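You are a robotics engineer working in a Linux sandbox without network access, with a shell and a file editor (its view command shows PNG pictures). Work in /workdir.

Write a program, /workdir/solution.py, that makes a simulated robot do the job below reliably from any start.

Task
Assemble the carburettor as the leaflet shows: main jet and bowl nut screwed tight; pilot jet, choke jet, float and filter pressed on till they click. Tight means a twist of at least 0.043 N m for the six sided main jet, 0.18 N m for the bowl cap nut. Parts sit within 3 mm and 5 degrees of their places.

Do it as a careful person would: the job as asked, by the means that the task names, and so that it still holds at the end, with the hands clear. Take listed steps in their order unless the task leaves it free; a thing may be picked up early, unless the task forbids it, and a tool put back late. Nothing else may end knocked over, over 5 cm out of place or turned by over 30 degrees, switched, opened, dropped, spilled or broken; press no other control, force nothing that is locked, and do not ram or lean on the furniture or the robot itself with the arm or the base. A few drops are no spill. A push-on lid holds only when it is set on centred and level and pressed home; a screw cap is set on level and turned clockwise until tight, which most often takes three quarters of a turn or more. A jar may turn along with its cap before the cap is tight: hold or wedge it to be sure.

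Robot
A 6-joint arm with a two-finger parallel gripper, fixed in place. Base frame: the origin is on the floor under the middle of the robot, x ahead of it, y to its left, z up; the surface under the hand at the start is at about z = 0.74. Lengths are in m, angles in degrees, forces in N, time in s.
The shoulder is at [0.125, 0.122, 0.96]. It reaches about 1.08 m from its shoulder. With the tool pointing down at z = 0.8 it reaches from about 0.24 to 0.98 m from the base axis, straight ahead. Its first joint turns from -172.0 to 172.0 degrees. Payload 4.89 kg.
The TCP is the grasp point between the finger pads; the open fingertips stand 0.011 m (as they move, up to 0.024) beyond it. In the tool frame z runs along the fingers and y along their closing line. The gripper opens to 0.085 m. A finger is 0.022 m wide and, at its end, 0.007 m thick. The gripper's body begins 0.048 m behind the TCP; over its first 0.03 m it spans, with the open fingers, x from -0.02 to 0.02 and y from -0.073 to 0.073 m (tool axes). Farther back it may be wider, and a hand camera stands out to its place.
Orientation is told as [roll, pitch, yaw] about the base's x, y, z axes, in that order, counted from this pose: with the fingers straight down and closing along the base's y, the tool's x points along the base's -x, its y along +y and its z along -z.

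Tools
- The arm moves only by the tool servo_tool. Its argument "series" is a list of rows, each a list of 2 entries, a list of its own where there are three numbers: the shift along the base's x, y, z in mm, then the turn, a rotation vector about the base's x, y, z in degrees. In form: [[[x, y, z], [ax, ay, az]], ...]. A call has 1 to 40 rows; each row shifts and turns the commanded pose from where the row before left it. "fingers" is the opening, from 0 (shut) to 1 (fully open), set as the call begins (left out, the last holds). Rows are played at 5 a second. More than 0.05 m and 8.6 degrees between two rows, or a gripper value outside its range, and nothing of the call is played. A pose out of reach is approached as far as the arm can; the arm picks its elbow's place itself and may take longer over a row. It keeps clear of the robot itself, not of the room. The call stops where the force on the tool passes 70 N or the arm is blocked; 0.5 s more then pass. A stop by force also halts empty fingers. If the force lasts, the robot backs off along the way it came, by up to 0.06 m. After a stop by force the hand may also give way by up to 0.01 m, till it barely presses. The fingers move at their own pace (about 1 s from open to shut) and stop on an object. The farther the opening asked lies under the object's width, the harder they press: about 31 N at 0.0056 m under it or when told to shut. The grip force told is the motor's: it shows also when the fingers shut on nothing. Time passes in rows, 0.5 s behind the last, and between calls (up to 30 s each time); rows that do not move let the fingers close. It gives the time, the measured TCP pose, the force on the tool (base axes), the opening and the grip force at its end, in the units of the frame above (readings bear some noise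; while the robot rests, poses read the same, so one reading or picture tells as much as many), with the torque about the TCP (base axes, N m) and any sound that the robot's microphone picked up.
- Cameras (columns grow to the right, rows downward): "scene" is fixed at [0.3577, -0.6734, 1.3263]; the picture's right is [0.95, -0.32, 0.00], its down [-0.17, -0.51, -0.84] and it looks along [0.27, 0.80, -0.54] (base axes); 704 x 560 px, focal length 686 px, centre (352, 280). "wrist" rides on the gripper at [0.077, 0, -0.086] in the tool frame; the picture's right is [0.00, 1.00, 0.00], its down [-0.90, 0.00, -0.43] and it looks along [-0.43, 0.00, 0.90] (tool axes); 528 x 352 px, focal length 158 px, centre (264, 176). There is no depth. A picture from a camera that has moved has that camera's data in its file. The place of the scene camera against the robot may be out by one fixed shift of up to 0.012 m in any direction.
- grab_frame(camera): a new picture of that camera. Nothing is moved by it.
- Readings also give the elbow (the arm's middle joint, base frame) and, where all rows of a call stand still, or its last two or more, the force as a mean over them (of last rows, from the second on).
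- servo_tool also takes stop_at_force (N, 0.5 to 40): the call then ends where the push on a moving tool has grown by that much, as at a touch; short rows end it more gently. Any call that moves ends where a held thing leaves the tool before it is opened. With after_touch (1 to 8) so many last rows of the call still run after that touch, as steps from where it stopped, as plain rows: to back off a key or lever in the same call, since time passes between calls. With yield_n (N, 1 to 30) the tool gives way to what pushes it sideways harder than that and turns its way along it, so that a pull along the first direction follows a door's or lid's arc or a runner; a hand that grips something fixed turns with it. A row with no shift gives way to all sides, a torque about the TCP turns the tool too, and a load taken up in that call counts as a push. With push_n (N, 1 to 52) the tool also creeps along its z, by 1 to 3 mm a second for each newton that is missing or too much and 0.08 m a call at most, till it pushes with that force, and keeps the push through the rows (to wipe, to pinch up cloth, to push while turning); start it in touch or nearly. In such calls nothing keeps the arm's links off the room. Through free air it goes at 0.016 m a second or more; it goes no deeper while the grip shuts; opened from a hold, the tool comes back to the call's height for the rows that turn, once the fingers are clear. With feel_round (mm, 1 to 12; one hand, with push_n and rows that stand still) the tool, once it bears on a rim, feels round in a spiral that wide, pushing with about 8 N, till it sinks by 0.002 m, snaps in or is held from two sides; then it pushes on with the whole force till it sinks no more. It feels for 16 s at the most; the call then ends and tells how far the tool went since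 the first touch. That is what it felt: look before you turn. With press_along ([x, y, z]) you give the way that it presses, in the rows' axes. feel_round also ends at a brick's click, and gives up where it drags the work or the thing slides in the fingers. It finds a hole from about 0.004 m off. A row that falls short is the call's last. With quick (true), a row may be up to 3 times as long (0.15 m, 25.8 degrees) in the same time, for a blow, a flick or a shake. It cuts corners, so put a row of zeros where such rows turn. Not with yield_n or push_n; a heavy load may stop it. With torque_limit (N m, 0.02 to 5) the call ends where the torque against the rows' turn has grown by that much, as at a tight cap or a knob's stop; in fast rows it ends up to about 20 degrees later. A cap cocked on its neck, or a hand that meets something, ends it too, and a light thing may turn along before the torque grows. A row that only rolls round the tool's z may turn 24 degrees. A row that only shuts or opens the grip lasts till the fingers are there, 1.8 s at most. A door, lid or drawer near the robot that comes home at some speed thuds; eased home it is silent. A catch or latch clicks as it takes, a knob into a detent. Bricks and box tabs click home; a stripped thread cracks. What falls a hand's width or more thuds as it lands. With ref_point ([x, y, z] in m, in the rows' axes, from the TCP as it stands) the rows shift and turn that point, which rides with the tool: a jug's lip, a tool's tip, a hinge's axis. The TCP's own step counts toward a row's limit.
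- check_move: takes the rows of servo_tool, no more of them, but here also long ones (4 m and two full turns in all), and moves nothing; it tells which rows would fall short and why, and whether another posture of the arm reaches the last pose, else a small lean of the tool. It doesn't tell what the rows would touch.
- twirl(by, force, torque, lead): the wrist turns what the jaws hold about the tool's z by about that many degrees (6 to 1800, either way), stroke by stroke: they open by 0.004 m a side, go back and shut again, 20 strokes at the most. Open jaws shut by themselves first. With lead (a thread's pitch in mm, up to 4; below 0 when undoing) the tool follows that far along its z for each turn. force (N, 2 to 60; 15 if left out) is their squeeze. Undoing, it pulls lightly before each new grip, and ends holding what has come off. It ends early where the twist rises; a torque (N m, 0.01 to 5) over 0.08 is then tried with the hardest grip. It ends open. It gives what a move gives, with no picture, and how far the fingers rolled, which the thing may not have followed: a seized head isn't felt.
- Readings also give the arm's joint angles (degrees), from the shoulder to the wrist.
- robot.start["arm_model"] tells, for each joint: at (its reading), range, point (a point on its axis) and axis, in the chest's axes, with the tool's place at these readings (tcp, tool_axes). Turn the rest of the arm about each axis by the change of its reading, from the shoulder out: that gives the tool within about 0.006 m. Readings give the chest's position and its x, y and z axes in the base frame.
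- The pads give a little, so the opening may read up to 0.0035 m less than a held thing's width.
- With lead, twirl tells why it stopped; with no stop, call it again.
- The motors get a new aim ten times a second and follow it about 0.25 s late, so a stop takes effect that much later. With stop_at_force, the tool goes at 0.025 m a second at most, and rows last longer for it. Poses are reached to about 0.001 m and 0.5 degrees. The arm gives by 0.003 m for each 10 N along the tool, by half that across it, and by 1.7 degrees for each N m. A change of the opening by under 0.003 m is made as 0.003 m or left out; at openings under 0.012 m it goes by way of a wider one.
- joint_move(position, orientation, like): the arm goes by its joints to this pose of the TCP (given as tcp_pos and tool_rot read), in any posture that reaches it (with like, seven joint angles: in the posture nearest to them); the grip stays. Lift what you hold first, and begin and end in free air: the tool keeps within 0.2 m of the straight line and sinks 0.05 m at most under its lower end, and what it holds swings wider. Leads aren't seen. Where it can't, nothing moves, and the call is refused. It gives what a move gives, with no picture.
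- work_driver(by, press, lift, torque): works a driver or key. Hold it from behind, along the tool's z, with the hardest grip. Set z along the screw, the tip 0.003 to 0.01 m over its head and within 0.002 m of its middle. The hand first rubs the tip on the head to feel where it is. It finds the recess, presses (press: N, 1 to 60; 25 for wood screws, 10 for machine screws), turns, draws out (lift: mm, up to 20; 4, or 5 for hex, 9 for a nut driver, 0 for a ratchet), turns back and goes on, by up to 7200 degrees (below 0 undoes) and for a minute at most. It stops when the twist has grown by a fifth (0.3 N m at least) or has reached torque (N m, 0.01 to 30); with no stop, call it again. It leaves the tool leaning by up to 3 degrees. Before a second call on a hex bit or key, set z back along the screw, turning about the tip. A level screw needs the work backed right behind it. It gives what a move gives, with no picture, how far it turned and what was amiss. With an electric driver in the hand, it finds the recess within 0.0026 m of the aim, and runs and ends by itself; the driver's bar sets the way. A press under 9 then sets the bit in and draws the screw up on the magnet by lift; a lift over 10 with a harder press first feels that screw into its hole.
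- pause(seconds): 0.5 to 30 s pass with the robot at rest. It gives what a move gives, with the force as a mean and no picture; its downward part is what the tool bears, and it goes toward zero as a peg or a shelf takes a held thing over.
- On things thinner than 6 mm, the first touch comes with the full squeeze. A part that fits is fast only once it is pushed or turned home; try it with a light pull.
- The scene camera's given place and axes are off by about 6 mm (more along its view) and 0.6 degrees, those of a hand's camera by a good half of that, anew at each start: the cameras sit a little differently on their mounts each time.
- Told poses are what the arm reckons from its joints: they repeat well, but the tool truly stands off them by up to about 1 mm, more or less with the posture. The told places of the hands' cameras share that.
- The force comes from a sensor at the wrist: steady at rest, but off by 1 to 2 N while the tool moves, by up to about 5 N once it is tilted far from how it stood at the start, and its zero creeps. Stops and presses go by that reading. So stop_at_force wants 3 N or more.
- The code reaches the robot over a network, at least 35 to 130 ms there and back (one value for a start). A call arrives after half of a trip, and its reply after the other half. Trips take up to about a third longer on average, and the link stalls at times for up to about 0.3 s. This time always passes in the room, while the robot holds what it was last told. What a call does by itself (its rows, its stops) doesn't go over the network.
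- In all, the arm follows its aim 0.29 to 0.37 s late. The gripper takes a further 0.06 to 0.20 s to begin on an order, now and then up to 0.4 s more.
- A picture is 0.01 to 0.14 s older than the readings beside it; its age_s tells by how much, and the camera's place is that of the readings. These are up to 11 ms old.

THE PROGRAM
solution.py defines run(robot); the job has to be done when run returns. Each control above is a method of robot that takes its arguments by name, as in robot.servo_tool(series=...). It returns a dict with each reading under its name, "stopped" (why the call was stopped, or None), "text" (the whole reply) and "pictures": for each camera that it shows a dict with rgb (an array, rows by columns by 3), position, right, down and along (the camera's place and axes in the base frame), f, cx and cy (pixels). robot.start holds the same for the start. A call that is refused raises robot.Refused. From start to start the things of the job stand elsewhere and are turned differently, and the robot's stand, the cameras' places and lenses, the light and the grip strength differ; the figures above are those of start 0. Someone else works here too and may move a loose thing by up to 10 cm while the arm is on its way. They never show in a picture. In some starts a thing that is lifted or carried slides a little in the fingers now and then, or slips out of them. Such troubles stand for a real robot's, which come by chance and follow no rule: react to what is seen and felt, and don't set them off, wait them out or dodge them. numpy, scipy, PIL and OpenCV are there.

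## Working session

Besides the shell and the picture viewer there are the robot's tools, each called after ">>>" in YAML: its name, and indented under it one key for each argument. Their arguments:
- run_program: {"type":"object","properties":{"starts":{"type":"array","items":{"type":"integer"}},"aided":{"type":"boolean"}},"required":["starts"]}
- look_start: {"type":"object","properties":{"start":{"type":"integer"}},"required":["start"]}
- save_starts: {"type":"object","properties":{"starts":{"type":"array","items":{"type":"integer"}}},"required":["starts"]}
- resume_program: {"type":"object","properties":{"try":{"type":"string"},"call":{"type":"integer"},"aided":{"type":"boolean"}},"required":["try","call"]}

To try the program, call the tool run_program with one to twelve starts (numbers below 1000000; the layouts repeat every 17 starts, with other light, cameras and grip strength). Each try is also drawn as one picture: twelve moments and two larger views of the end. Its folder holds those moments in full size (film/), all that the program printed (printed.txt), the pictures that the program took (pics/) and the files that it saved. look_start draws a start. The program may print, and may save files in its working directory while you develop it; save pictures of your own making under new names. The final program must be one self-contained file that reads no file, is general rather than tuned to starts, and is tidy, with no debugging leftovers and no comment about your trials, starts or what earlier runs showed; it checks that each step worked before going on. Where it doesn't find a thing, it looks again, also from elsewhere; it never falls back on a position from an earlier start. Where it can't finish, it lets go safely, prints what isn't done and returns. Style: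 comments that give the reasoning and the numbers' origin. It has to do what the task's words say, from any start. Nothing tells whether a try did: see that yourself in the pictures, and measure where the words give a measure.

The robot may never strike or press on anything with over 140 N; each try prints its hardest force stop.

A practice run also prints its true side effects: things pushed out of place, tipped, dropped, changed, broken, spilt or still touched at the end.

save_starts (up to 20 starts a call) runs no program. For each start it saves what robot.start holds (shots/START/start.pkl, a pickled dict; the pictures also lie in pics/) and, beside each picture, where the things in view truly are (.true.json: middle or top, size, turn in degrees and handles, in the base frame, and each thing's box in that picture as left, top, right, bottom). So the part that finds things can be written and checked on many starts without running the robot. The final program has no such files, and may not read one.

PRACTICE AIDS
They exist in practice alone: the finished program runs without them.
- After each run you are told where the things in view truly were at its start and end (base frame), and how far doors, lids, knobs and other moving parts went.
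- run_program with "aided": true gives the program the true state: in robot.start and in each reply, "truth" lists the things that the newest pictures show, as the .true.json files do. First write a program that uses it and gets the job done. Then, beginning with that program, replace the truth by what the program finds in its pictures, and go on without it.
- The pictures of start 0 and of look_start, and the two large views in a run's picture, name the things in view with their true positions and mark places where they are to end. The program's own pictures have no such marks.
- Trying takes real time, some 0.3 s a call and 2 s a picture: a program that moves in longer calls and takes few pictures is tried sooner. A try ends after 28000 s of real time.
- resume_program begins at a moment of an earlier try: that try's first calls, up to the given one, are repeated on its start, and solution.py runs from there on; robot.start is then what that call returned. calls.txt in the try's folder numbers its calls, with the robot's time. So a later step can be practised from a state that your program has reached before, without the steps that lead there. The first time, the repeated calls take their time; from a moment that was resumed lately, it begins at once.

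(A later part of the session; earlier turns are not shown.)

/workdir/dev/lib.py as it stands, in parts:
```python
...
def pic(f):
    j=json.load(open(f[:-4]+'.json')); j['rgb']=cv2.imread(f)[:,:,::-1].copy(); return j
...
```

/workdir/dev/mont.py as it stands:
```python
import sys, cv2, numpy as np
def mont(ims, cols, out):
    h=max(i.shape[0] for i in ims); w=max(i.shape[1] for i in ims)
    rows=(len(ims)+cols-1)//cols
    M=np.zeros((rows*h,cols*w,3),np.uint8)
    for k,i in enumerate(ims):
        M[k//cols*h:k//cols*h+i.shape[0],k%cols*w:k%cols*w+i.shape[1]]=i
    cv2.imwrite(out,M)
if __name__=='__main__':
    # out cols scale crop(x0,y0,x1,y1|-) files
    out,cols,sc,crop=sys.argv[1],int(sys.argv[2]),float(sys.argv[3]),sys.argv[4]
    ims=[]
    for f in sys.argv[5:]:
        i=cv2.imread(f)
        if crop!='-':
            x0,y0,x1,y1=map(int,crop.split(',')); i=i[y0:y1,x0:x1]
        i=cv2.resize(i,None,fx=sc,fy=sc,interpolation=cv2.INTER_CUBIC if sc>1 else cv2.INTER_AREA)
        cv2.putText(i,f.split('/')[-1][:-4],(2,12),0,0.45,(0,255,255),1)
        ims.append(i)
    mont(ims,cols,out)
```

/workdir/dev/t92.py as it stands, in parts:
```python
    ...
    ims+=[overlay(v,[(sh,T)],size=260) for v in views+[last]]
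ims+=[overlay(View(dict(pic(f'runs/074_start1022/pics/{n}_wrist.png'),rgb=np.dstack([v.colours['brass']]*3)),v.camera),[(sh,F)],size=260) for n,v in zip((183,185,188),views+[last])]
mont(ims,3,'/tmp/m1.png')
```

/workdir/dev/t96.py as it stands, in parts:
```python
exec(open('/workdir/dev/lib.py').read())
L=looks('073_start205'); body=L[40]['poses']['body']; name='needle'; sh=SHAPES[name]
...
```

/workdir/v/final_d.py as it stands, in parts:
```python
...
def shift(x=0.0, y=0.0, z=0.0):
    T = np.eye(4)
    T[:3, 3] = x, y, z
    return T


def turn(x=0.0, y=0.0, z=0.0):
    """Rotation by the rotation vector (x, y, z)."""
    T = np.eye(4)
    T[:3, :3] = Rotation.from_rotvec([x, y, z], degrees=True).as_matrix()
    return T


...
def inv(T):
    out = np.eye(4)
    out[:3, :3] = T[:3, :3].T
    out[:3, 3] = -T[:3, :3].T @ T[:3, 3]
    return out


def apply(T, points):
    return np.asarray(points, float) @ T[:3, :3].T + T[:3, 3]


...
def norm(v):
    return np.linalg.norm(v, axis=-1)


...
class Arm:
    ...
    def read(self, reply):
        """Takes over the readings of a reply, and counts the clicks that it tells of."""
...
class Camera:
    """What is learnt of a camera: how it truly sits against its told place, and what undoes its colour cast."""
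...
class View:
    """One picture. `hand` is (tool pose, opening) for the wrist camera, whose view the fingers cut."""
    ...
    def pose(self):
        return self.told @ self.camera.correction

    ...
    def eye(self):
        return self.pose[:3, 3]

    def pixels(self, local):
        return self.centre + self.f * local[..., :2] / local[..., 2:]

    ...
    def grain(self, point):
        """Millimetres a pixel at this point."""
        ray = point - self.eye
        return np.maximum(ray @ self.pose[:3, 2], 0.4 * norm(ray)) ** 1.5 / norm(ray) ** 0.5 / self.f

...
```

>>> run_program:
  starts: [1027,1028,1029,1030,1031,1032,1033,1034,1035,1036,1037,1038]

```text
start 1027: the program ran to its end; ended at 1246 s after 442 calls; force stops 0; side effects: none; picture: runs/078_start1027/film.png
truly, at the start (base frame, m): emulsion tube middle [0.612, 0.034, 0.756], turned -22.0 degrees; bowl gasket middle [0.621, -0.232, 0.755], turned -109.0 degrees; drilled float bowl middle [0.764, -0.23, 0.756], turned 2.0 degrees; fibre washer middle [0.764, 0.066, 0.758], turned -64.0 degrees; pilot jet middle [0.82, 0.042, 0.744], turned 71.0 degrees; choke jet middle [0.601, -0.012, 0.745], turned -141.0 degrees; six sided main jet middle [0.841, 0.004, 0.744], turned 115.0 degrees; twin float middle [0.637, -0.136, 0.749], turned 45.0 degrees; bowl cap nut middle [0.59, -0.364, 0.751], turned -26.0 degrees; fuel filter middle [0.832, -0.099, 0.751], turned 141.0 degrees; ribbed board middle [0.621, -0.232, 0.747], turned -109.0 degrees
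truly, at the end (base frame, m): bowl gasket middle [0.75, -0.09, 0.821], turned -90.0 degrees; drilled float bowl middle [0.75, -0.09, 0.837], turned 90.0 degrees; bowl cap nut middle [0.75, -0.09, 0.866], turned -31.0 degrees; fuel filter middle [0.776, -0.14, 0.84], turned -49.0 degrees; ribbed board middle [0.621, -0.232, 0.747], turned -109.0 degrees; carburettor leaflet middle [0.983, -0.014, 0.873], turned -91.0 degrees; peg block middle [0.79, -0.36, 0.748], turned -90.0 degrees; jet block middle [0.722, 0.096, 0.748], turned -64.0 degrees; fifteen amp fuse middle [0.757, -0.49, 0.759], turned -90.0 degrees; ten amp fuse middle [0.703, -0.49, 0.759], turned -90.0 degrees; twenty amp fuse middle [0.757, -0.52, 0.759], turned -90.0 degrees; thirty amp fuse middle [0.703, -0.52, 0.759], turned -90.0 degrees; slotted block middle [0.73, -0.535, 0.748], turned -90.0 degrees; fifteen amp fuse middle [0.757, -0.55, 0.759], turned -90.0 degrees; ten amp fuse middle [0.703, -0.55, 0.759], turned -90.0 degrees
needle: the hand met something on its way
needle: the hand met something on its way
needle: the hand met something on its way
The carburettor is assembled.

start 1028: the program ran to its end; ended at 1128 s after 465 calls; force stops 0; side effects: none; picture: runs/078_start1028/film.png
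truly, at the start (base frame, m): emulsion tube middle [0.702, 0.057, 0.756], turned -37.0 degrees; bowl gasket middle [0.647, -0.185, 0.755], turned -100.0 degrees; drilled float bowl middle [0.773, -0.303, 0.756], turned 99.0 degrees; fibre washer middle [0.547, 0.07, 0.758], turned -75.0 degrees; choke jet middle [0.522, -0.158, 0.745], turned 151.0 degrees; six sided main jet middle [0.704, -0.043, 0.744], turned 67.0 degrees; twin float middle [0.627, 0.119, 0.749], turned 88.0 degrees; bowl cap nut middle [0.579, -0.306, 0.751], turned 130.0 degrees; fuel filter middle [0.412, -0.123, 0.751], turned 15.0 degrees; jet block middle [0.512, 0.108, 0.748], turned -75.0 degrees; carburettor leaflet middle [0.88, 0.016, 0.873], turned -99.0 degrees
truly, at the end (base frame, m): bowl gasket middle [0.6, -0.04, 0.821], turned -90.0 degrees; drilled float bowl middle [0.6, -0.04, 0.837], turned 90.0 degrees; bowl cap nut middle [0.6, -0.04, 0.866], turned 146.0 degrees; fuel filter middle [0.626, -0.09, 0.84], turned -93.0 degrees; ribbed board middle [0.647, -0.185, 0.747], turned -100.0 degrees; peg block middle [0.64, -0.31, 0.748], turned -90.0 degrees; carburettor leaflet middle [0.88, 0.016, 0.873], turned -99.0 degrees; jet block middle [0.512, 0.108, 0.748], turned -75.0 degrees; fifteen amp fuse middle [0.607, -0.44, 0.759], turned -90.0 degrees; ten amp fuse middle [0.553, -0.44, 0.759], turned -90.0 degrees; twenty amp fuse middle [0.607, -0.47, 0.759], turned -90.0 degrees; thirty amp fuse middle [0.553, -0.47, 0.759], turned -90.0 degrees; slotted block middle [0.58, -0.485, 0.748], turned -90.0 degrees; fifteen amp fuse middle [0.607, -0.5, 0.759], turned -90.0 degrees
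gasket: it lies askew
gasket: the fingers did not close on it
The carburettor is assembled.

start 1029: the program ran to its end; ended at 1020 s after 434 calls; force stops 0; side effects: none; picture: runs/078_start1029/film.png
truly, at the start (base frame, m): emulsion tube middle [0.52, -0.043, 0.756], turned 52.0 degrees; bowl gasket middle [0.606, -0.153, 0.755], turned -76.0 degrees; drilled float bowl middle [0.765, -0.163, 0.756], turned 115.0 degrees; fibre washer middle [0.606, 0.037, 0.758], turned -121.0 degrees; pilot jet middle [0.604, 0.209, 0.744], turned -66.0 degrees; choke jet middle [0.699, -0.188, 0.745], turned 61.0 degrees; six sided main jet middle [0.753, 0.293, 0.744], turned 84.0 degrees; twin float middle [0.604, 0.273, 0.749], turned 106.0 degrees; bowl cap nut middle [0.535, -0.135, 0.751], turned -116.0 degrees; fuel filter middle [0.69, -0.247, 0.751], turned -152.0 degrees; ribbed board middle [0.606, -0.153, 0.747], turned -76.0 degrees; peg block middle [0.74, -0.31, 0.748], turned -90.0 degrees; ten amp fuse middle [0.653, -0.44, 0.759], turned -90.0 degrees; thirty amp fuse middle [0.653, -0.47, 0.759], turned -90.0 degrees; fifteen amp fuse middle [0.707, -0.44, 0.759], turned -90.0 degrees; jet block middle [0.608, 0.089, 0.748], turned -121.0 degrees
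truly, at the end (base frame, m): bowl gasket middle [0.7, -0.04, 0.821], turned -90.0 degrees; drilled float bowl middle [0.7, -0.04, 0.837], turned 90.0 degrees; bowl cap nut middle [0.7, -0.04, 0.866], turned -91.0 degrees; fuel filter middle [0.726, -0.09, 0.84], turned -59.0 degrees; ribbed board middle [0.606, -0.153, 0.747], turned -76.0 degrees; peg block middle [0.74, -0.31, 0.748], turned -90.0 degrees; carburettor leaflet middle [0.98, 0.016, 0.873], turned -101.0 degrees; jet block middle [0.608, 0.089, 0.748], turned -121.0 degrees; fifteen amp fuse middle [0.707, -0.44, 0.759], turned -90.0 degrees; ten amp fuse middle [0.653, -0.44, 0.759], turned -90.0 degrees; twenty amp fuse middle [0.707, -0.47, 0.759], turned -90.0 degrees; thirty amp fuse middle [0.653, -0.47, 0.759], turned -90.0 degrees; slotted block middle [0.68, -0.485, 0.748], turned -90.0 degrees; fifteen amp fuse middle [0.707, -0.5, 0.759], turned -90.0 degrees; ten amp fuse middle [0.653, -0.5, 0.759], turned -90.0 degrees
bowl: it slipped out of the fingers
The carburettor is assembled.

start 1030: the program ran to its end; ended at 1032 s after 420 calls; force stops 0; side effects: none; picture: runs/078_start1030/film.png
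truly, at the start (base frame, m): emulsion tube middle [0.592, -0.031, 0.756], turned 61.0 degrees; bowl gasket middle [0.59, -0.279, 0.755], turned -101.0 degrees; drilled float bowl middle [0.495, -0.051, 0.756], turned 28.0 degrees; fibre washer middle [0.702, 0.069, 0.758], turned -56.0 degrees; pilot jet middle [0.573, -0.071, 0.744], turned -107.0 degrees; choke jet middle [0.737, -0.084, 0.745], turned -61.0 degrees; six sided main jet middle [0.563, -0.156, 0.744], turned -28.0 degrees; twin float middle [0.525, 0.227, 0.749], turned -156.0 degrees; bowl cap nut middle [0.659, -0.293, 0.751], turned 81.0 degrees; fuel filter middle [0.457, -0.136, 0.751], turned -173.0 degrees; ten amp fuse middle [0.603, -0.49, 0.759], turned -90.0 degrees; ribbed board middle [0.59, -0.279, 0.747], turned -101.0 degrees; thirty amp fuse middle [0.603, -0.52, 0.759], turned -90.0 degrees; fifteen amp fuse middle [0.657, -0.49, 0.759], turned -90.0 degrees; ten amp fuse middle [0.603, -0.55, 0.759], turned -90.0 degrees; twenty amp fuse middle [0.657, -0.52, 0.759], turned -90.0 degrees
truly, at the end (base frame, m): bowl gasket middle [0.65, -0.09, 0.821], turned -90.0 degrees; drilled float bowl middle [0.65, -0.09, 0.837], turned 90.0 degrees; bowl cap nut middle [0.65, -0.09, 0.866], turned 87.0 degrees; fuel filter middle [0.676, -0.14, 0.84], turned -59.0 degrees; ribbed board middle [0.59, -0.279, 0.747], turned -101.0 degrees; peg block middle [0.69, -0.36, 0.748], turned -90.0 degrees; carburettor leaflet middle [0.92, 0.0, 0.873], turned -92.0 degrees; jet block middle [0.656, 0.092, 0.748], turned -56.0 degrees; slotted block middle [0.63, -0.535, 0.748], turned -90.0 degrees
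The carburettor is assembled.

start 1031: the program ran to its end; ended at 996 s after 391 calls; force stops 0; side effects: none; picture: runs/078_start1031/film.png
truly, at the start (base frame, m): emulsion tube middle [0.708, 0.11, 0.756], turned -74.0 degrees; bowl gasket middle [0.678, -0.147, 0.755], turned -70.0 degrees; drilled float bowl middle [0.8, -0.148, 0.756], turned 60.0 degrees; fibre washer middle [0.7, 0.169, 0.758], turned -114.0 degrees; pilot jet middle [0.656, 0.053, 0.744], turned -21.0 degrees; choke jet middle [0.646, 0.091, 0.745], turned -87.0 degrees; six sided main jet middle [0.599, -0.127, 0.744], turned -63.0 degrees; twin float middle [0.872, 0.298, 0.749], turned -161.0 degrees; bowl cap nut middle [0.583, -0.003, 0.751], turned -116.0 degrees; fuel filter middle [0.866, -0.018, 0.751], turned 71.0 degrees; ribbed board middle [0.678, -0.147, 0.747], turned -70.0 degrees
truly, at the end (base frame, m): bowl gasket middle [0.75, 0.01, 0.821], turned -90.0 degrees; drilled float bowl middle [0.75, 0.01, 0.837], turned 90.0 degrees; bowl cap nut middle [0.75, 0.01, 0.866], turned -154.0 degrees; fuel filter middle [0.776, -0.04, 0.84], turned -60.0 degrees; ribbed board middle [0.678, -0.147, 0.747], turned -70.0 degrees; carburettor leaflet middle [1.009, -0.058, 0.873], turned -88.0 degrees; peg block middle [0.79, -0.26, 0.748], turned -90.0 degrees; jet block middle [0.696, 0.22, 0.748], turned -114.0 degrees
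main jet: it was moved
The carburettor is assembled.

start 1032: the program ran to its end; ended at 994 s after 408 calls; force stops 0; side effects: none; picture: runs/078_start1032/film.png
truly, at the start (base frame, m): bowl gasket middle [0.537, -0.287, 0.755], turned -111.0 degrees; drilled float bowl middle [0.542, -0.413, 0.756], turned 85.0 degrees; fibre washer middle [0.51, -0.037, 0.758], turned -92.0 degrees; pilot jet middle [0.412, 0.107, 0.744], turned -79.0 degrees; choke jet middle [0.64, -0.046, 0.745], turned -166.0 degrees; six sided main jet middle [0.559, 0.11, 0.744], turned 27.0 degrees; twin float middle [0.654, -0.306, 0.749], turned 172.0 degrees; bowl cap nut middle [0.454, -0.287, 0.751], turned 54.0 degrees; fuel filter middle [0.456, -0.123, 0.751], turned -62.0 degrees; ribbed board middle [0.537, -0.287, 0.747], turned -111.0 degrees; jet block middle [0.487, 0.009, 0.748], turned -92.0 degrees; peg block middle [0.64, -0.41, 0.748], turned -90.0 degrees; ten amp fuse middle [0.553, -0.54, 0.759], turned -90.0 degrees
truly, at the end (base frame, m): bowl gasket middle [0.6, -0.14, 0.821], turned -90.0 degrees; drilled float bowl middle [0.6, -0.14, 0.837], turned 90.0 degrees; bowl cap nut middle [0.6, -0.14, 0.866], turned 74.0 degrees; fuel filter middle [0.626, -0.19, 0.84], turned -54.0 degrees; ribbed board middle [0.537, -0.287, 0.747], turned -111.0 degrees; carburettor leaflet middle [0.875, -0.194, 0.873], turned -78.0 degrees; jet block middle [0.487, 0.009, 0.748], turned -92.0 degrees
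bowl: it slipped out of the fingers
The carburettor is assembled.

start 1033: the program ran to its end; ended at 1089 s after 419 calls; force stops 0; side effects: none; picture: runs/078_start1033/film.png
truly, at the start (base frame, m): float needle middle [0.606, -0.443, 0.748], turned 83.0 degrees; emulsion tube middle [0.688, -0.072, 0.756], turned -28.0 degrees; bowl gasket middle [0.349, -0.375, 0.755], turned -145.0 degrees; drilled float bowl middle [0.452, -0.264, 0.756], turned 30.0 degrees; fibre washer middle [0.572, -0.238, 0.758], turned -142.0 degrees; pilot jet middle [0.693, -0.302, 0.744], turned 70.0 degrees; choke jet middle [0.652, -0.318, 0.745], turned -122.0 degrees; six sided main jet middle [0.49, -0.357, 0.75], turned 135.0 degrees; twin float middle [0.778, -0.296, 0.749], turned -136.0 degrees; bowl cap nut middle [0.341, -0.531, 0.751], turned -49.0 degrees; fuel filter middle [0.491, -0.464, 0.751], turned 150.0 degrees; jet block middle [0.592, -0.191, 0.748], turned -142.0 degrees; ribbed board middle [0.349, -0.375, 0.747], turned -145.0 degrees; carburettor leaflet middle [0.674, -0.591, 0.873], turned -137.0 degrees
truly, at the end (base frame, m): bowl gasket middle [0.538, -0.382, 0.821], turned -135.0 degrees; drilled float bowl middle [0.537, -0.382, 0.837], turned 45.0 degrees; fibre washer middle [0.537, -0.382, 0.854], turned -145.0 degrees; bowl cap nut middle [0.537, -0.382, 0.866], turned -60.0 degrees; fuel filter middle [0.52, -0.436, 0.84], turned -166.0 degrees; carburettor leaflet middle [0.674, -0.591, 0.873], turned -137.0 degrees; ribbed board middle [0.349, -0.375, 0.747], turned -145.0 degrees; peg block middle [0.375, -0.601, 0.748], turned -135.0 degrees; jet block middle [0.592, -0.191, 0.748], turned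 -142.0 degrees
The carburettor is assembled.

start 1034: the program ran to its end; ended at 1041 s after 426 calls; force stops 0; side effects: none; picture: runs/078_start1034/film.png
truly, at the start (base frame, m): float needle middle [0.447, -0.125, 0.748], turned 154.0 degrees; emulsion tube middle [0.699, 0.185, 0.756], turned -124.0 degrees; bowl gasket middle [0.52, -0.233, 0.755], turned -69.0 degrees; drilled float bowl middle [0.668, 0.067, 0.756], turned -66.0 degrees; fibre washer middle [0.505, -0.04, 0.758], turned -106.0 degrees; pilot jet middle [0.59, 0.084, 0.744], turned 173.0 degrees; choke jet middle [0.485, -0.139, 0.745], turned 142.0 degrees; six sided main jet middle [0.595, -0.194, 0.744], turned 79.0 degrees; twin float middle [0.558, 0.144, 0.749], turned 175.0 degrees; bowl cap nut middle [0.496, -0.371, 0.751], turned 83.0 degrees; fuel filter middle [0.611, -0.404, 0.751], turned -4.0 degrees; ribbed board middle [0.52, -0.233, 0.747], turned -69.0 degrees
truly, at the end (base frame, m): bowl gasket middle [0.6, -0.09, 0.821], turned -90.0 degrees; drilled float bowl middle [0.6, -0.09, 0.837], turned -90.0 degrees; fibre washer middle [0.6, -0.09, 0.854], turned -120.0 degrees; bowl cap nut middle [0.6, -0.09, 0.866], turned 77.0 degrees; fuel filter middle [0.626, -0.14, 0.84], turned -80.0 degrees; ribbed board middle [0.52, -0.233, 0.747], turned -69.0 degrees; carburettor leaflet middle [0.855, -0.163, 0.873], turned -81.0 degrees; peg block middle [0.64, -0.36, 0.748], turned -90.0 degrees; jet block middle [0.494, 0.011, 0.748], turned -106.0 degrees; fifteen amp fuse middle [0.607, -0.49, 0.759], turned -90.0 degrees; ten amp fuse middle [0.553, -0.49, 0.759], turned -90.0 degrees; twenty amp fuse middle [0.607, -0.52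, 0.759], turned -90.0 degrees; slotted block middle [0.58, -0.535, 0.748], turned -90.0 degrees
The carburettor is assembled.

start 1035: the program ran to its end; ended at 1041 s after 410 calls; force stops 0; side effects: none; picture: runs/078_start1035/film.png
truly, at the start (base frame, m): float needle middle [0.637, 0.29, 0.748], turned -33.0 degrees; emulsion tube middle [0.508, -0.019, 0.756], turned 170.0 degrees; bowl gasket middle [0.527, -0.16, 0.755], turned -83.0 degrees; drilled float bowl middle [0.623, -0.116, 0.756], turned -62.0 degrees; fibre washer middle [0.54, 0.116, 0.758], turned -90.0 degrees; pilot jet middle [0.523, 0.041, 0.744], turned -90.0 degrees; choke jet middle [0.414, -0.022, 0.745], turned 158.0 degrees; six sided main jet middle [0.477, -0.035, 0.744], turned 174.0 degrees; twin float middle [0.659, 0.133, 0.749], turned 148.0 degrees; bowl cap nut middle [0.51, -0.339, 0.751], turned -72.0 degrees; fuel filter middle [0.706, -0.037, 0.751], turned 102.0 degrees; ten amp fuse middle [0.553, -0.39, 0.759], turned -90.0 degrees; thirty amp fuse middle [0.553, -0.42, 0.759], turned -90.0 degrees; ribbed board middle [0.527, -0.16, 0.747], turned -83.0 degrees; ten amp fuse middle [0.553, -0.45, 0.759], turned -90.0 degrees; fifteen amp fuse middle [0.607, -0.39, 0.759], turned -90.0 degrees
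truly, at the end (base frame, m): bowl gasket middle [0.6, 0.011, 0.821], turned -90.0 degrees; drilled float bowl middle [0.6, 0.01, 0.837], turned -90.0 degrees; fibre washer middle [0.6, 0.01, 0.854], turned -105.0 degrees; bowl cap nut middle [0.6, 0.01, 0.866], turned -33.0 degrees; fuel filter middle [0.626, -0.04, 0.84], turned -122.0 degrees; ribbed board middle [0.527, -0.16, 0.747], turned -83.0 degrees; carburettor leaflet middle [0.852, 0.061, 0.873], turned -89.0 degrees; peg block middle [0.64, -0.26, 0.748], turned -90.0 degrees; jet block middle [0.515, 0.161, 0.748], turned -90.0 degrees; fifteen amp fuse middle [0.607, -0.39, 0.759], turned -90.0 degrees; ten amp fuse middle [0.553, -0.39, 0.759], turned -90.0 degrees; twenty amp fuse middle [0.607, -0.42, 0.759], turned -90.0 degrees; thirty amp fuse middle [0.553, -0.42, 0.759], turned -90.0 degrees; slotted block middle [0.58, -0.435, 0.748], turned -90.0 degrees; fifteen amp fuse middle [0.607, -0.45, 0.759], turned -90.0 degrees; ten amp fuse middle [0.553, -0.45, 0.759], turned -90.0 degrees
The carburettor is assembled.

start 1036: the program ran to its end; ended at 1414 s after 550 calls; force stops 0; side effects: none; picture: runs/078_start1036/film.png
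truly, at the start (base frame, m): float needle middle [0.624, 0.286, 0.748], turned -100.0 degrees; emulsion tube middle [0.638, -0.005, 0.756], turned -116.0 degrees; bowl gasket middle [0.608, -0.194, 0.755], turned -94.0 degrees; drilled float bowl middle [0.755, -0.205, 0.756], turned 157.0 degrees; fibre washer middle [0.685, 0.112, 0.758], turned -83.0 degrees; pilot jet middle [0.805, 0.009, 0.744], turned 2.0 degrees; choke jet middle [0.75, 0.244, 0.745], turned -8.0 degrees; six sided main jet middle [0.757, 0.161, 0.744], turned 79.0 degrees; twin float middle [0.581, 0.027, 0.749], turned 76.0 degrees; bowl cap nut middle [0.575, -0.08, 0.751], turned 65.0 degrees; fuel filter middle [0.651, -0.301, 0.751], turned 61.0 degrees; ribbed board middle [0.608, -0.194, 0.747], turned -94.0 degrees; ten amp fuse middle [0.653, -0.44, 0.759], turned -90.0 degrees; thirty amp fuse middle [0.653, -0.47, 0.759], turned -90.0 degrees; fifteen amp fuse middle [0.707, -0.44, 0.759], turned -90.0 degrees; ten amp fuse middle [0.653, -0.5, 0.759], turned -90.0 degrees
truly, at the end (base frame, m): bowl gasket middle [0.7, -0.04, 0.821], turned -90.0 degrees; drilled float bowl middle [0.7, -0.04, 0.837], turned -89.0 degrees; bowl cap nut middle [0.7, -0.04, 0.866], turned 32.0 degrees; fuel filter middle [0.726, -0.09, 0.84], turned 61.0 degrees; ribbed board middle [0.608, -0.194, 0.747], turned -94.0 degrees; carburettor leaflet middle [0.966, -0.078, 0.873], turned -90.0 degrees; peg block middle [0.74, -0.31, 0.748], turned -90.0 degrees; jet block middle [0.655, 0.153, 0.748], turned -83.0 degrees; slotted block middle [0.68, -0.485, 0.748], turned -90.0 degrees
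needle: it slipped out of the fingers
needle: it is not felt in its place
filter: it slipped out of the fingers
filter: it is not felt in its place
The carburettor is assembled.

start 1037: the program ran to its end; ended at 1177 s after 479 calls; force stops 0; side effects: none; picture: runs/078_start1037/film.png
truly, at the start (base frame, m): float needle middle [0.62, -0.171, 0.748], turned 69.0 degrees; emulsion tube middle [0.758, -0.099, 0.756], turned -44.0 degrees; bowl gasket middle [0.638, -0.255, 0.755], turned -113.0 degrees; drilled float bowl middle [0.547, -0.055, 0.756], turned 2.0 degrees; fibre washer middle [0.638, 0.097, 0.758], turned -92.0 degrees; pilot jet middle [0.654, -0.159, 0.744], turned -40.0 degrees; choke jet middle [0.608, -0.018, 0.745], turned -142.0 degrees; six sided main jet middle [0.716, 0.134, 0.744], turned -11.0 degrees; twin float middle [0.741, 0.241, 0.749], turned 53.0 degrees; bowl cap nut middle [0.725, -0.173, 0.751], turned -139.0 degrees; fuel filter middle [0.623, -0.07, 0.751], turned -137.0 degrees; jet block middle [0.614, 0.143, 0.748], turned -92.0 degrees
truly, at the end (base frame, m): bowl gasket middle [0.7, -0.04, 0.821], turned -90.0 degrees; drilled float bowl middle [0.7, -0.04, 0.837], turned 90.0 degrees; bowl cap nut middle [0.7, -0.04, 0.866], turned -150.0 degrees; fuel filter middle [0.726, -0.09, 0.84], turned -42.0 degrees; carburettor leaflet middle [0.904, 0.05, 0.873], turned -91.0 degrees; ribbed board middle [0.638, -0.255, 0.747], turned -113.0 degrees; peg block middle [0.74, -0.31, 0.748], turned -90.0 degrees; jet block middle [0.614, 0.143, 0.748], turned -92.0 degrees; slotted block middle [0.68, -0.485, 0.748], turned -90.0 degrees
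pilot jet: it slipped out of the fingers
washer: it slipped out of the fingers
The carburettor is assembled.

start 1038: the program ran to its end; ended at 1349 s after 504 calls; force stops 0; side effects: none; picture: runs/078_start1038/film.png
truly, at the start (base frame, m): float needle middle [0.797, 0.18, 0.748], turned 135.0 degrees; emulsion tube middle [0.833, 0.175, 0.756], turned 50.0 degrees; bowl gasket middle [0.668, -0.132, 0.755], turned -79.0 degrees; drilled float bowl middle [0.767, -0.065, 0.756], turned -55.0 degrees; fibre washer middle [0.653, 0.259, 0.758], turned -73.0 degrees; pilot jet middle [0.824, 0.081, 0.744], turned 16.0 degrees; choke jet middle [0.637, 0.052, 0.745], turned 177.0 degrees; six sided main jet middle [0.831, 0.002, 0.744], turned 63.0 degrees; twin float middle [0.537, 0.122, 0.749], turned 82.0 degrees; bowl cap nut middle [0.564, -0.031, 0.751], turned 45.0 degrees; fuel filter middle [0.555, -0.2, 0.751], turned -131.0 degrees; jet block middle [0.616, 0.295, 0.748], turned -73.0 degrees
truly, at the end (base frame, m): bowl gasket middle [0.7, 0.06, 0.821], turned -90.0 degrees; drilled float bowl middle [0.7, 0.06, 0.837], turned -89.0 degrees; fibre washer middle [0.7, 0.059, 0.854], turned -89.0 degrees; bowl cap nut middle [0.7, 0.06, 0.866], turned 47.0 degrees; fuel filter middle [0.726, 0.01, 0.84], turned -93.0 degrees; ribbed board middle [0.668, -0.132, 0.747], turned -79.0 degrees; peg block middle [0.74, -0.21, 0.748], turned -90.0 degrees; carburettor leaflet middle [0.968, 0.147, 0.873], turned -92.0 degrees; jet block middle [0.616, 0.295, 0.748], turned -73.0 degrees; fifteen amp fuse middle [0.707, -0.34, 0.759], turned -90.0 degrees; ten amp fuse middle [0.653, -0.34, 0.759], turned -90.0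 degrees; twenty amp fuse middle [0.707, -0.37, 0.759], turned -90.0 degrees; thirty amp fuse middle [0.653, -0.37, 0.759], turned -90.0 degrees; slotted block middle [0.68, -0.385, 0.748], turned -90.0 degrees; fifteen amp fuse middle [0.707, -0.4, 0.759], turned -90.0 degrees; ten amp fuse middle [0.653, -0.4, 0.759], turned -90.0 degrees
needle: it slipped out of the fingers
needle: it is not felt in its place
needle: it slipped out of the fingers
The carburettor is assembled.
```

```bash
cd /workdir && cat > dev/t98.py <<'EOF'
exec(open('/workdir/dev/lib.py').read())
B={1027:(750,-90),1028:(600,-40),1029:(700,-40),1030:(650,-90),1031:(750,10),1032:(600,-140),1033:(537.5,-382),1034:(600,-90),1035:(600,10),1036:(700,-40),1037:(700,-40),1038:(700,60)}
inner,outer=[],[]
def crop(v,c,r,tag,S=200):
    uv=v.pixels(apply(inv(v.pose),c)).round().astype(int); h=int(r/v.grain(c))
    im=np.pad(v.rgb[:,:,::-1],((h,h),(h,h),(0,0)))[uv[1]:uv[1]+2*h,uv[0]:uv[0]+2*h]
    im=cv2.resize(im,(S,S),interpolation=cv2.INTER_CUBIC); cv2.putText(im,tag,(2,12),0,.42,(0,255,255)); return im
for s,xy in B.items():
    fs=sorted(glob.glob(f'/workdir/runs/078_start{s}/pics/*_wrist.png')); V=[View(pic(f),Camera()) for f in fs]
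    def aimed_at(z,tol=6):
        c=np.array([*xy,740+z]); return [k for k,v in enumerate(V) if k>15 and norm(np.cross(c-v.eye,v.pose[:3,2]))<tol and norm(c-v.eye)<240]
    g=aimed_at(80.75,2.5); w=aimed_at(113.5,2.5)
    g=[k for k in g if k<min(w or [999])]
    yaw=-45 if s==1033 else 0
    n=apply(shift(*xy,740)@turn(z=yaw),np.array([16,0,98.8]))
    nd=[k for k,v in enumerate(V) if k>15 and norm((v.eye-n)[:2])<12 and v.eye[2]-n[2]<135]
    print(s,len(g),len(w),len(nd))
    inner+=[crop(V[nd[-1]],n,22,f'{s} needle') if nd else np.zeros((200,200,3),np.uint8), crop(V[g[-1]],np.array([*xy,835]),50,'gasket') if g else np.zeros((200,200,3),np.uint8), crop(V[w[-1]],np.array([*xy,850]),45,'washer') if w else np.zeros((200,200,3),np.uint8)]
mont(inner,6,'/tmp/m1.png')
EOF
python3 dev/t98.py; grep -c . runs/078_start1027/calls.txt; ls runs/078_start1027/pics | grep png | sed 's/_wrist.png//' | tr '\n' ' ' | cut -c 60-330
```

```text
1027 2 2 1
1028 5 2 1
1029 2 2 1
1030 3 2 2
1031 2 2 1
1032 2 2 3
1033 3 2 1
1034 2 2 4
1035 3 2 1
1036 3 2 1
1037 2 2 1
1038 2 2 1
442
29 031 034 036 038 041 043 046 056 076 078 081 092 107 109 117 119 129 132 139 142 144 146 148 151 155 169 171 173 183 201 203 205 207 217 235 237 239 241 243 245 248 250 252 269 271 273 283 313 315 317 325 334 336 338 356 363 365 367 369 371 380 389 391 393 395 397 409 
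```

View /tmp/m1.png

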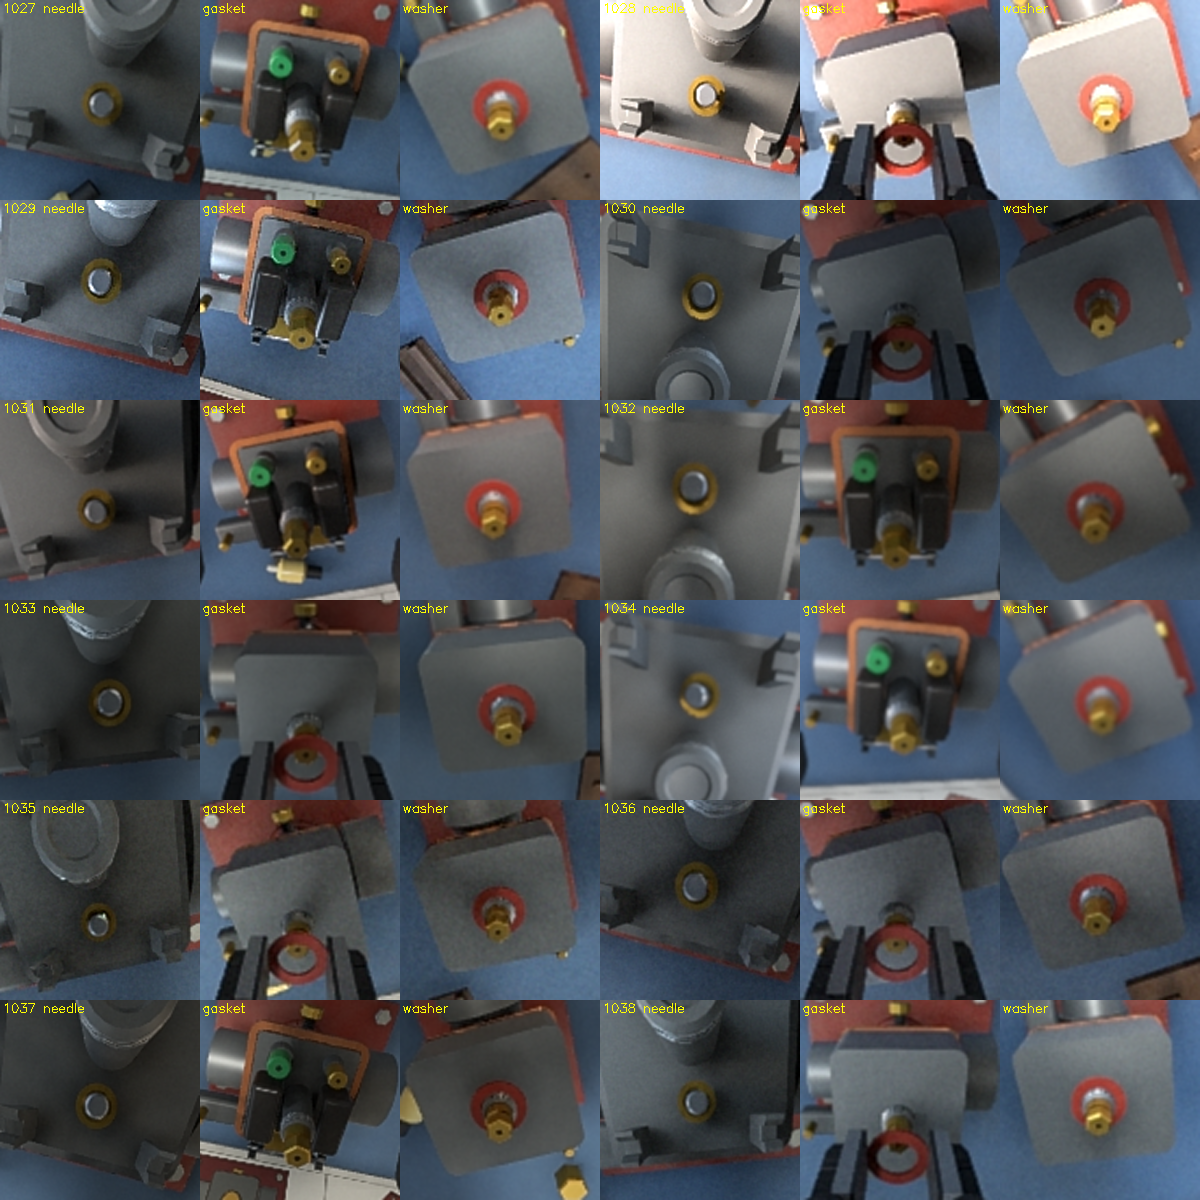

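View /workdir/runs/078_start1027/film.png

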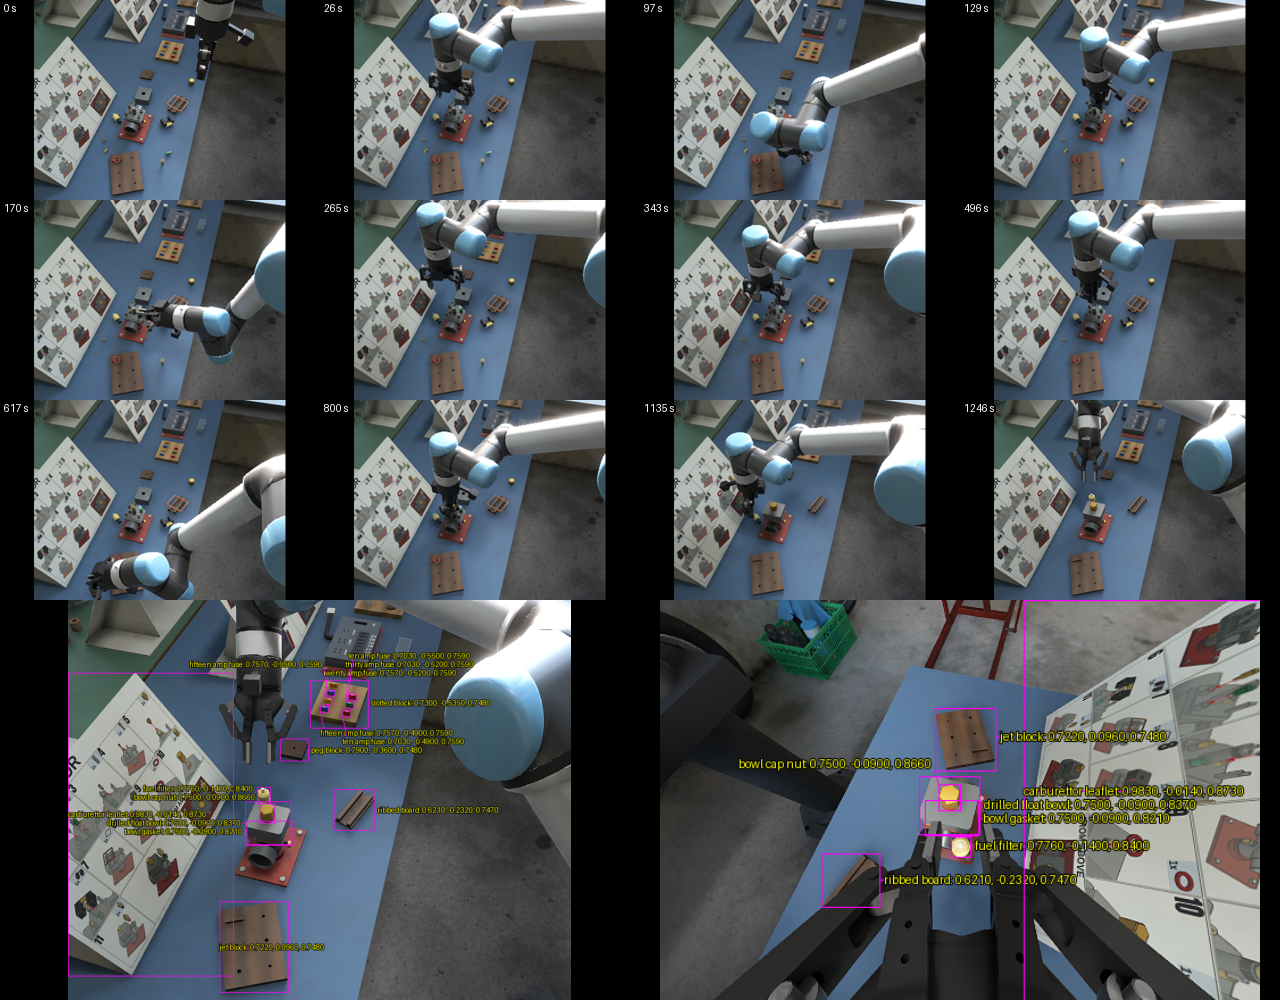

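```bash
cd /workdir && cmp solution.py v/final_d.py && echo same && python3 -m py_compile solution.py && wc -l solution.py && grep -nE "open\(|pickle|truth|DEV|imwrite|\.save\(" solution.py | head
```

```text
same
2304 solution.py
```

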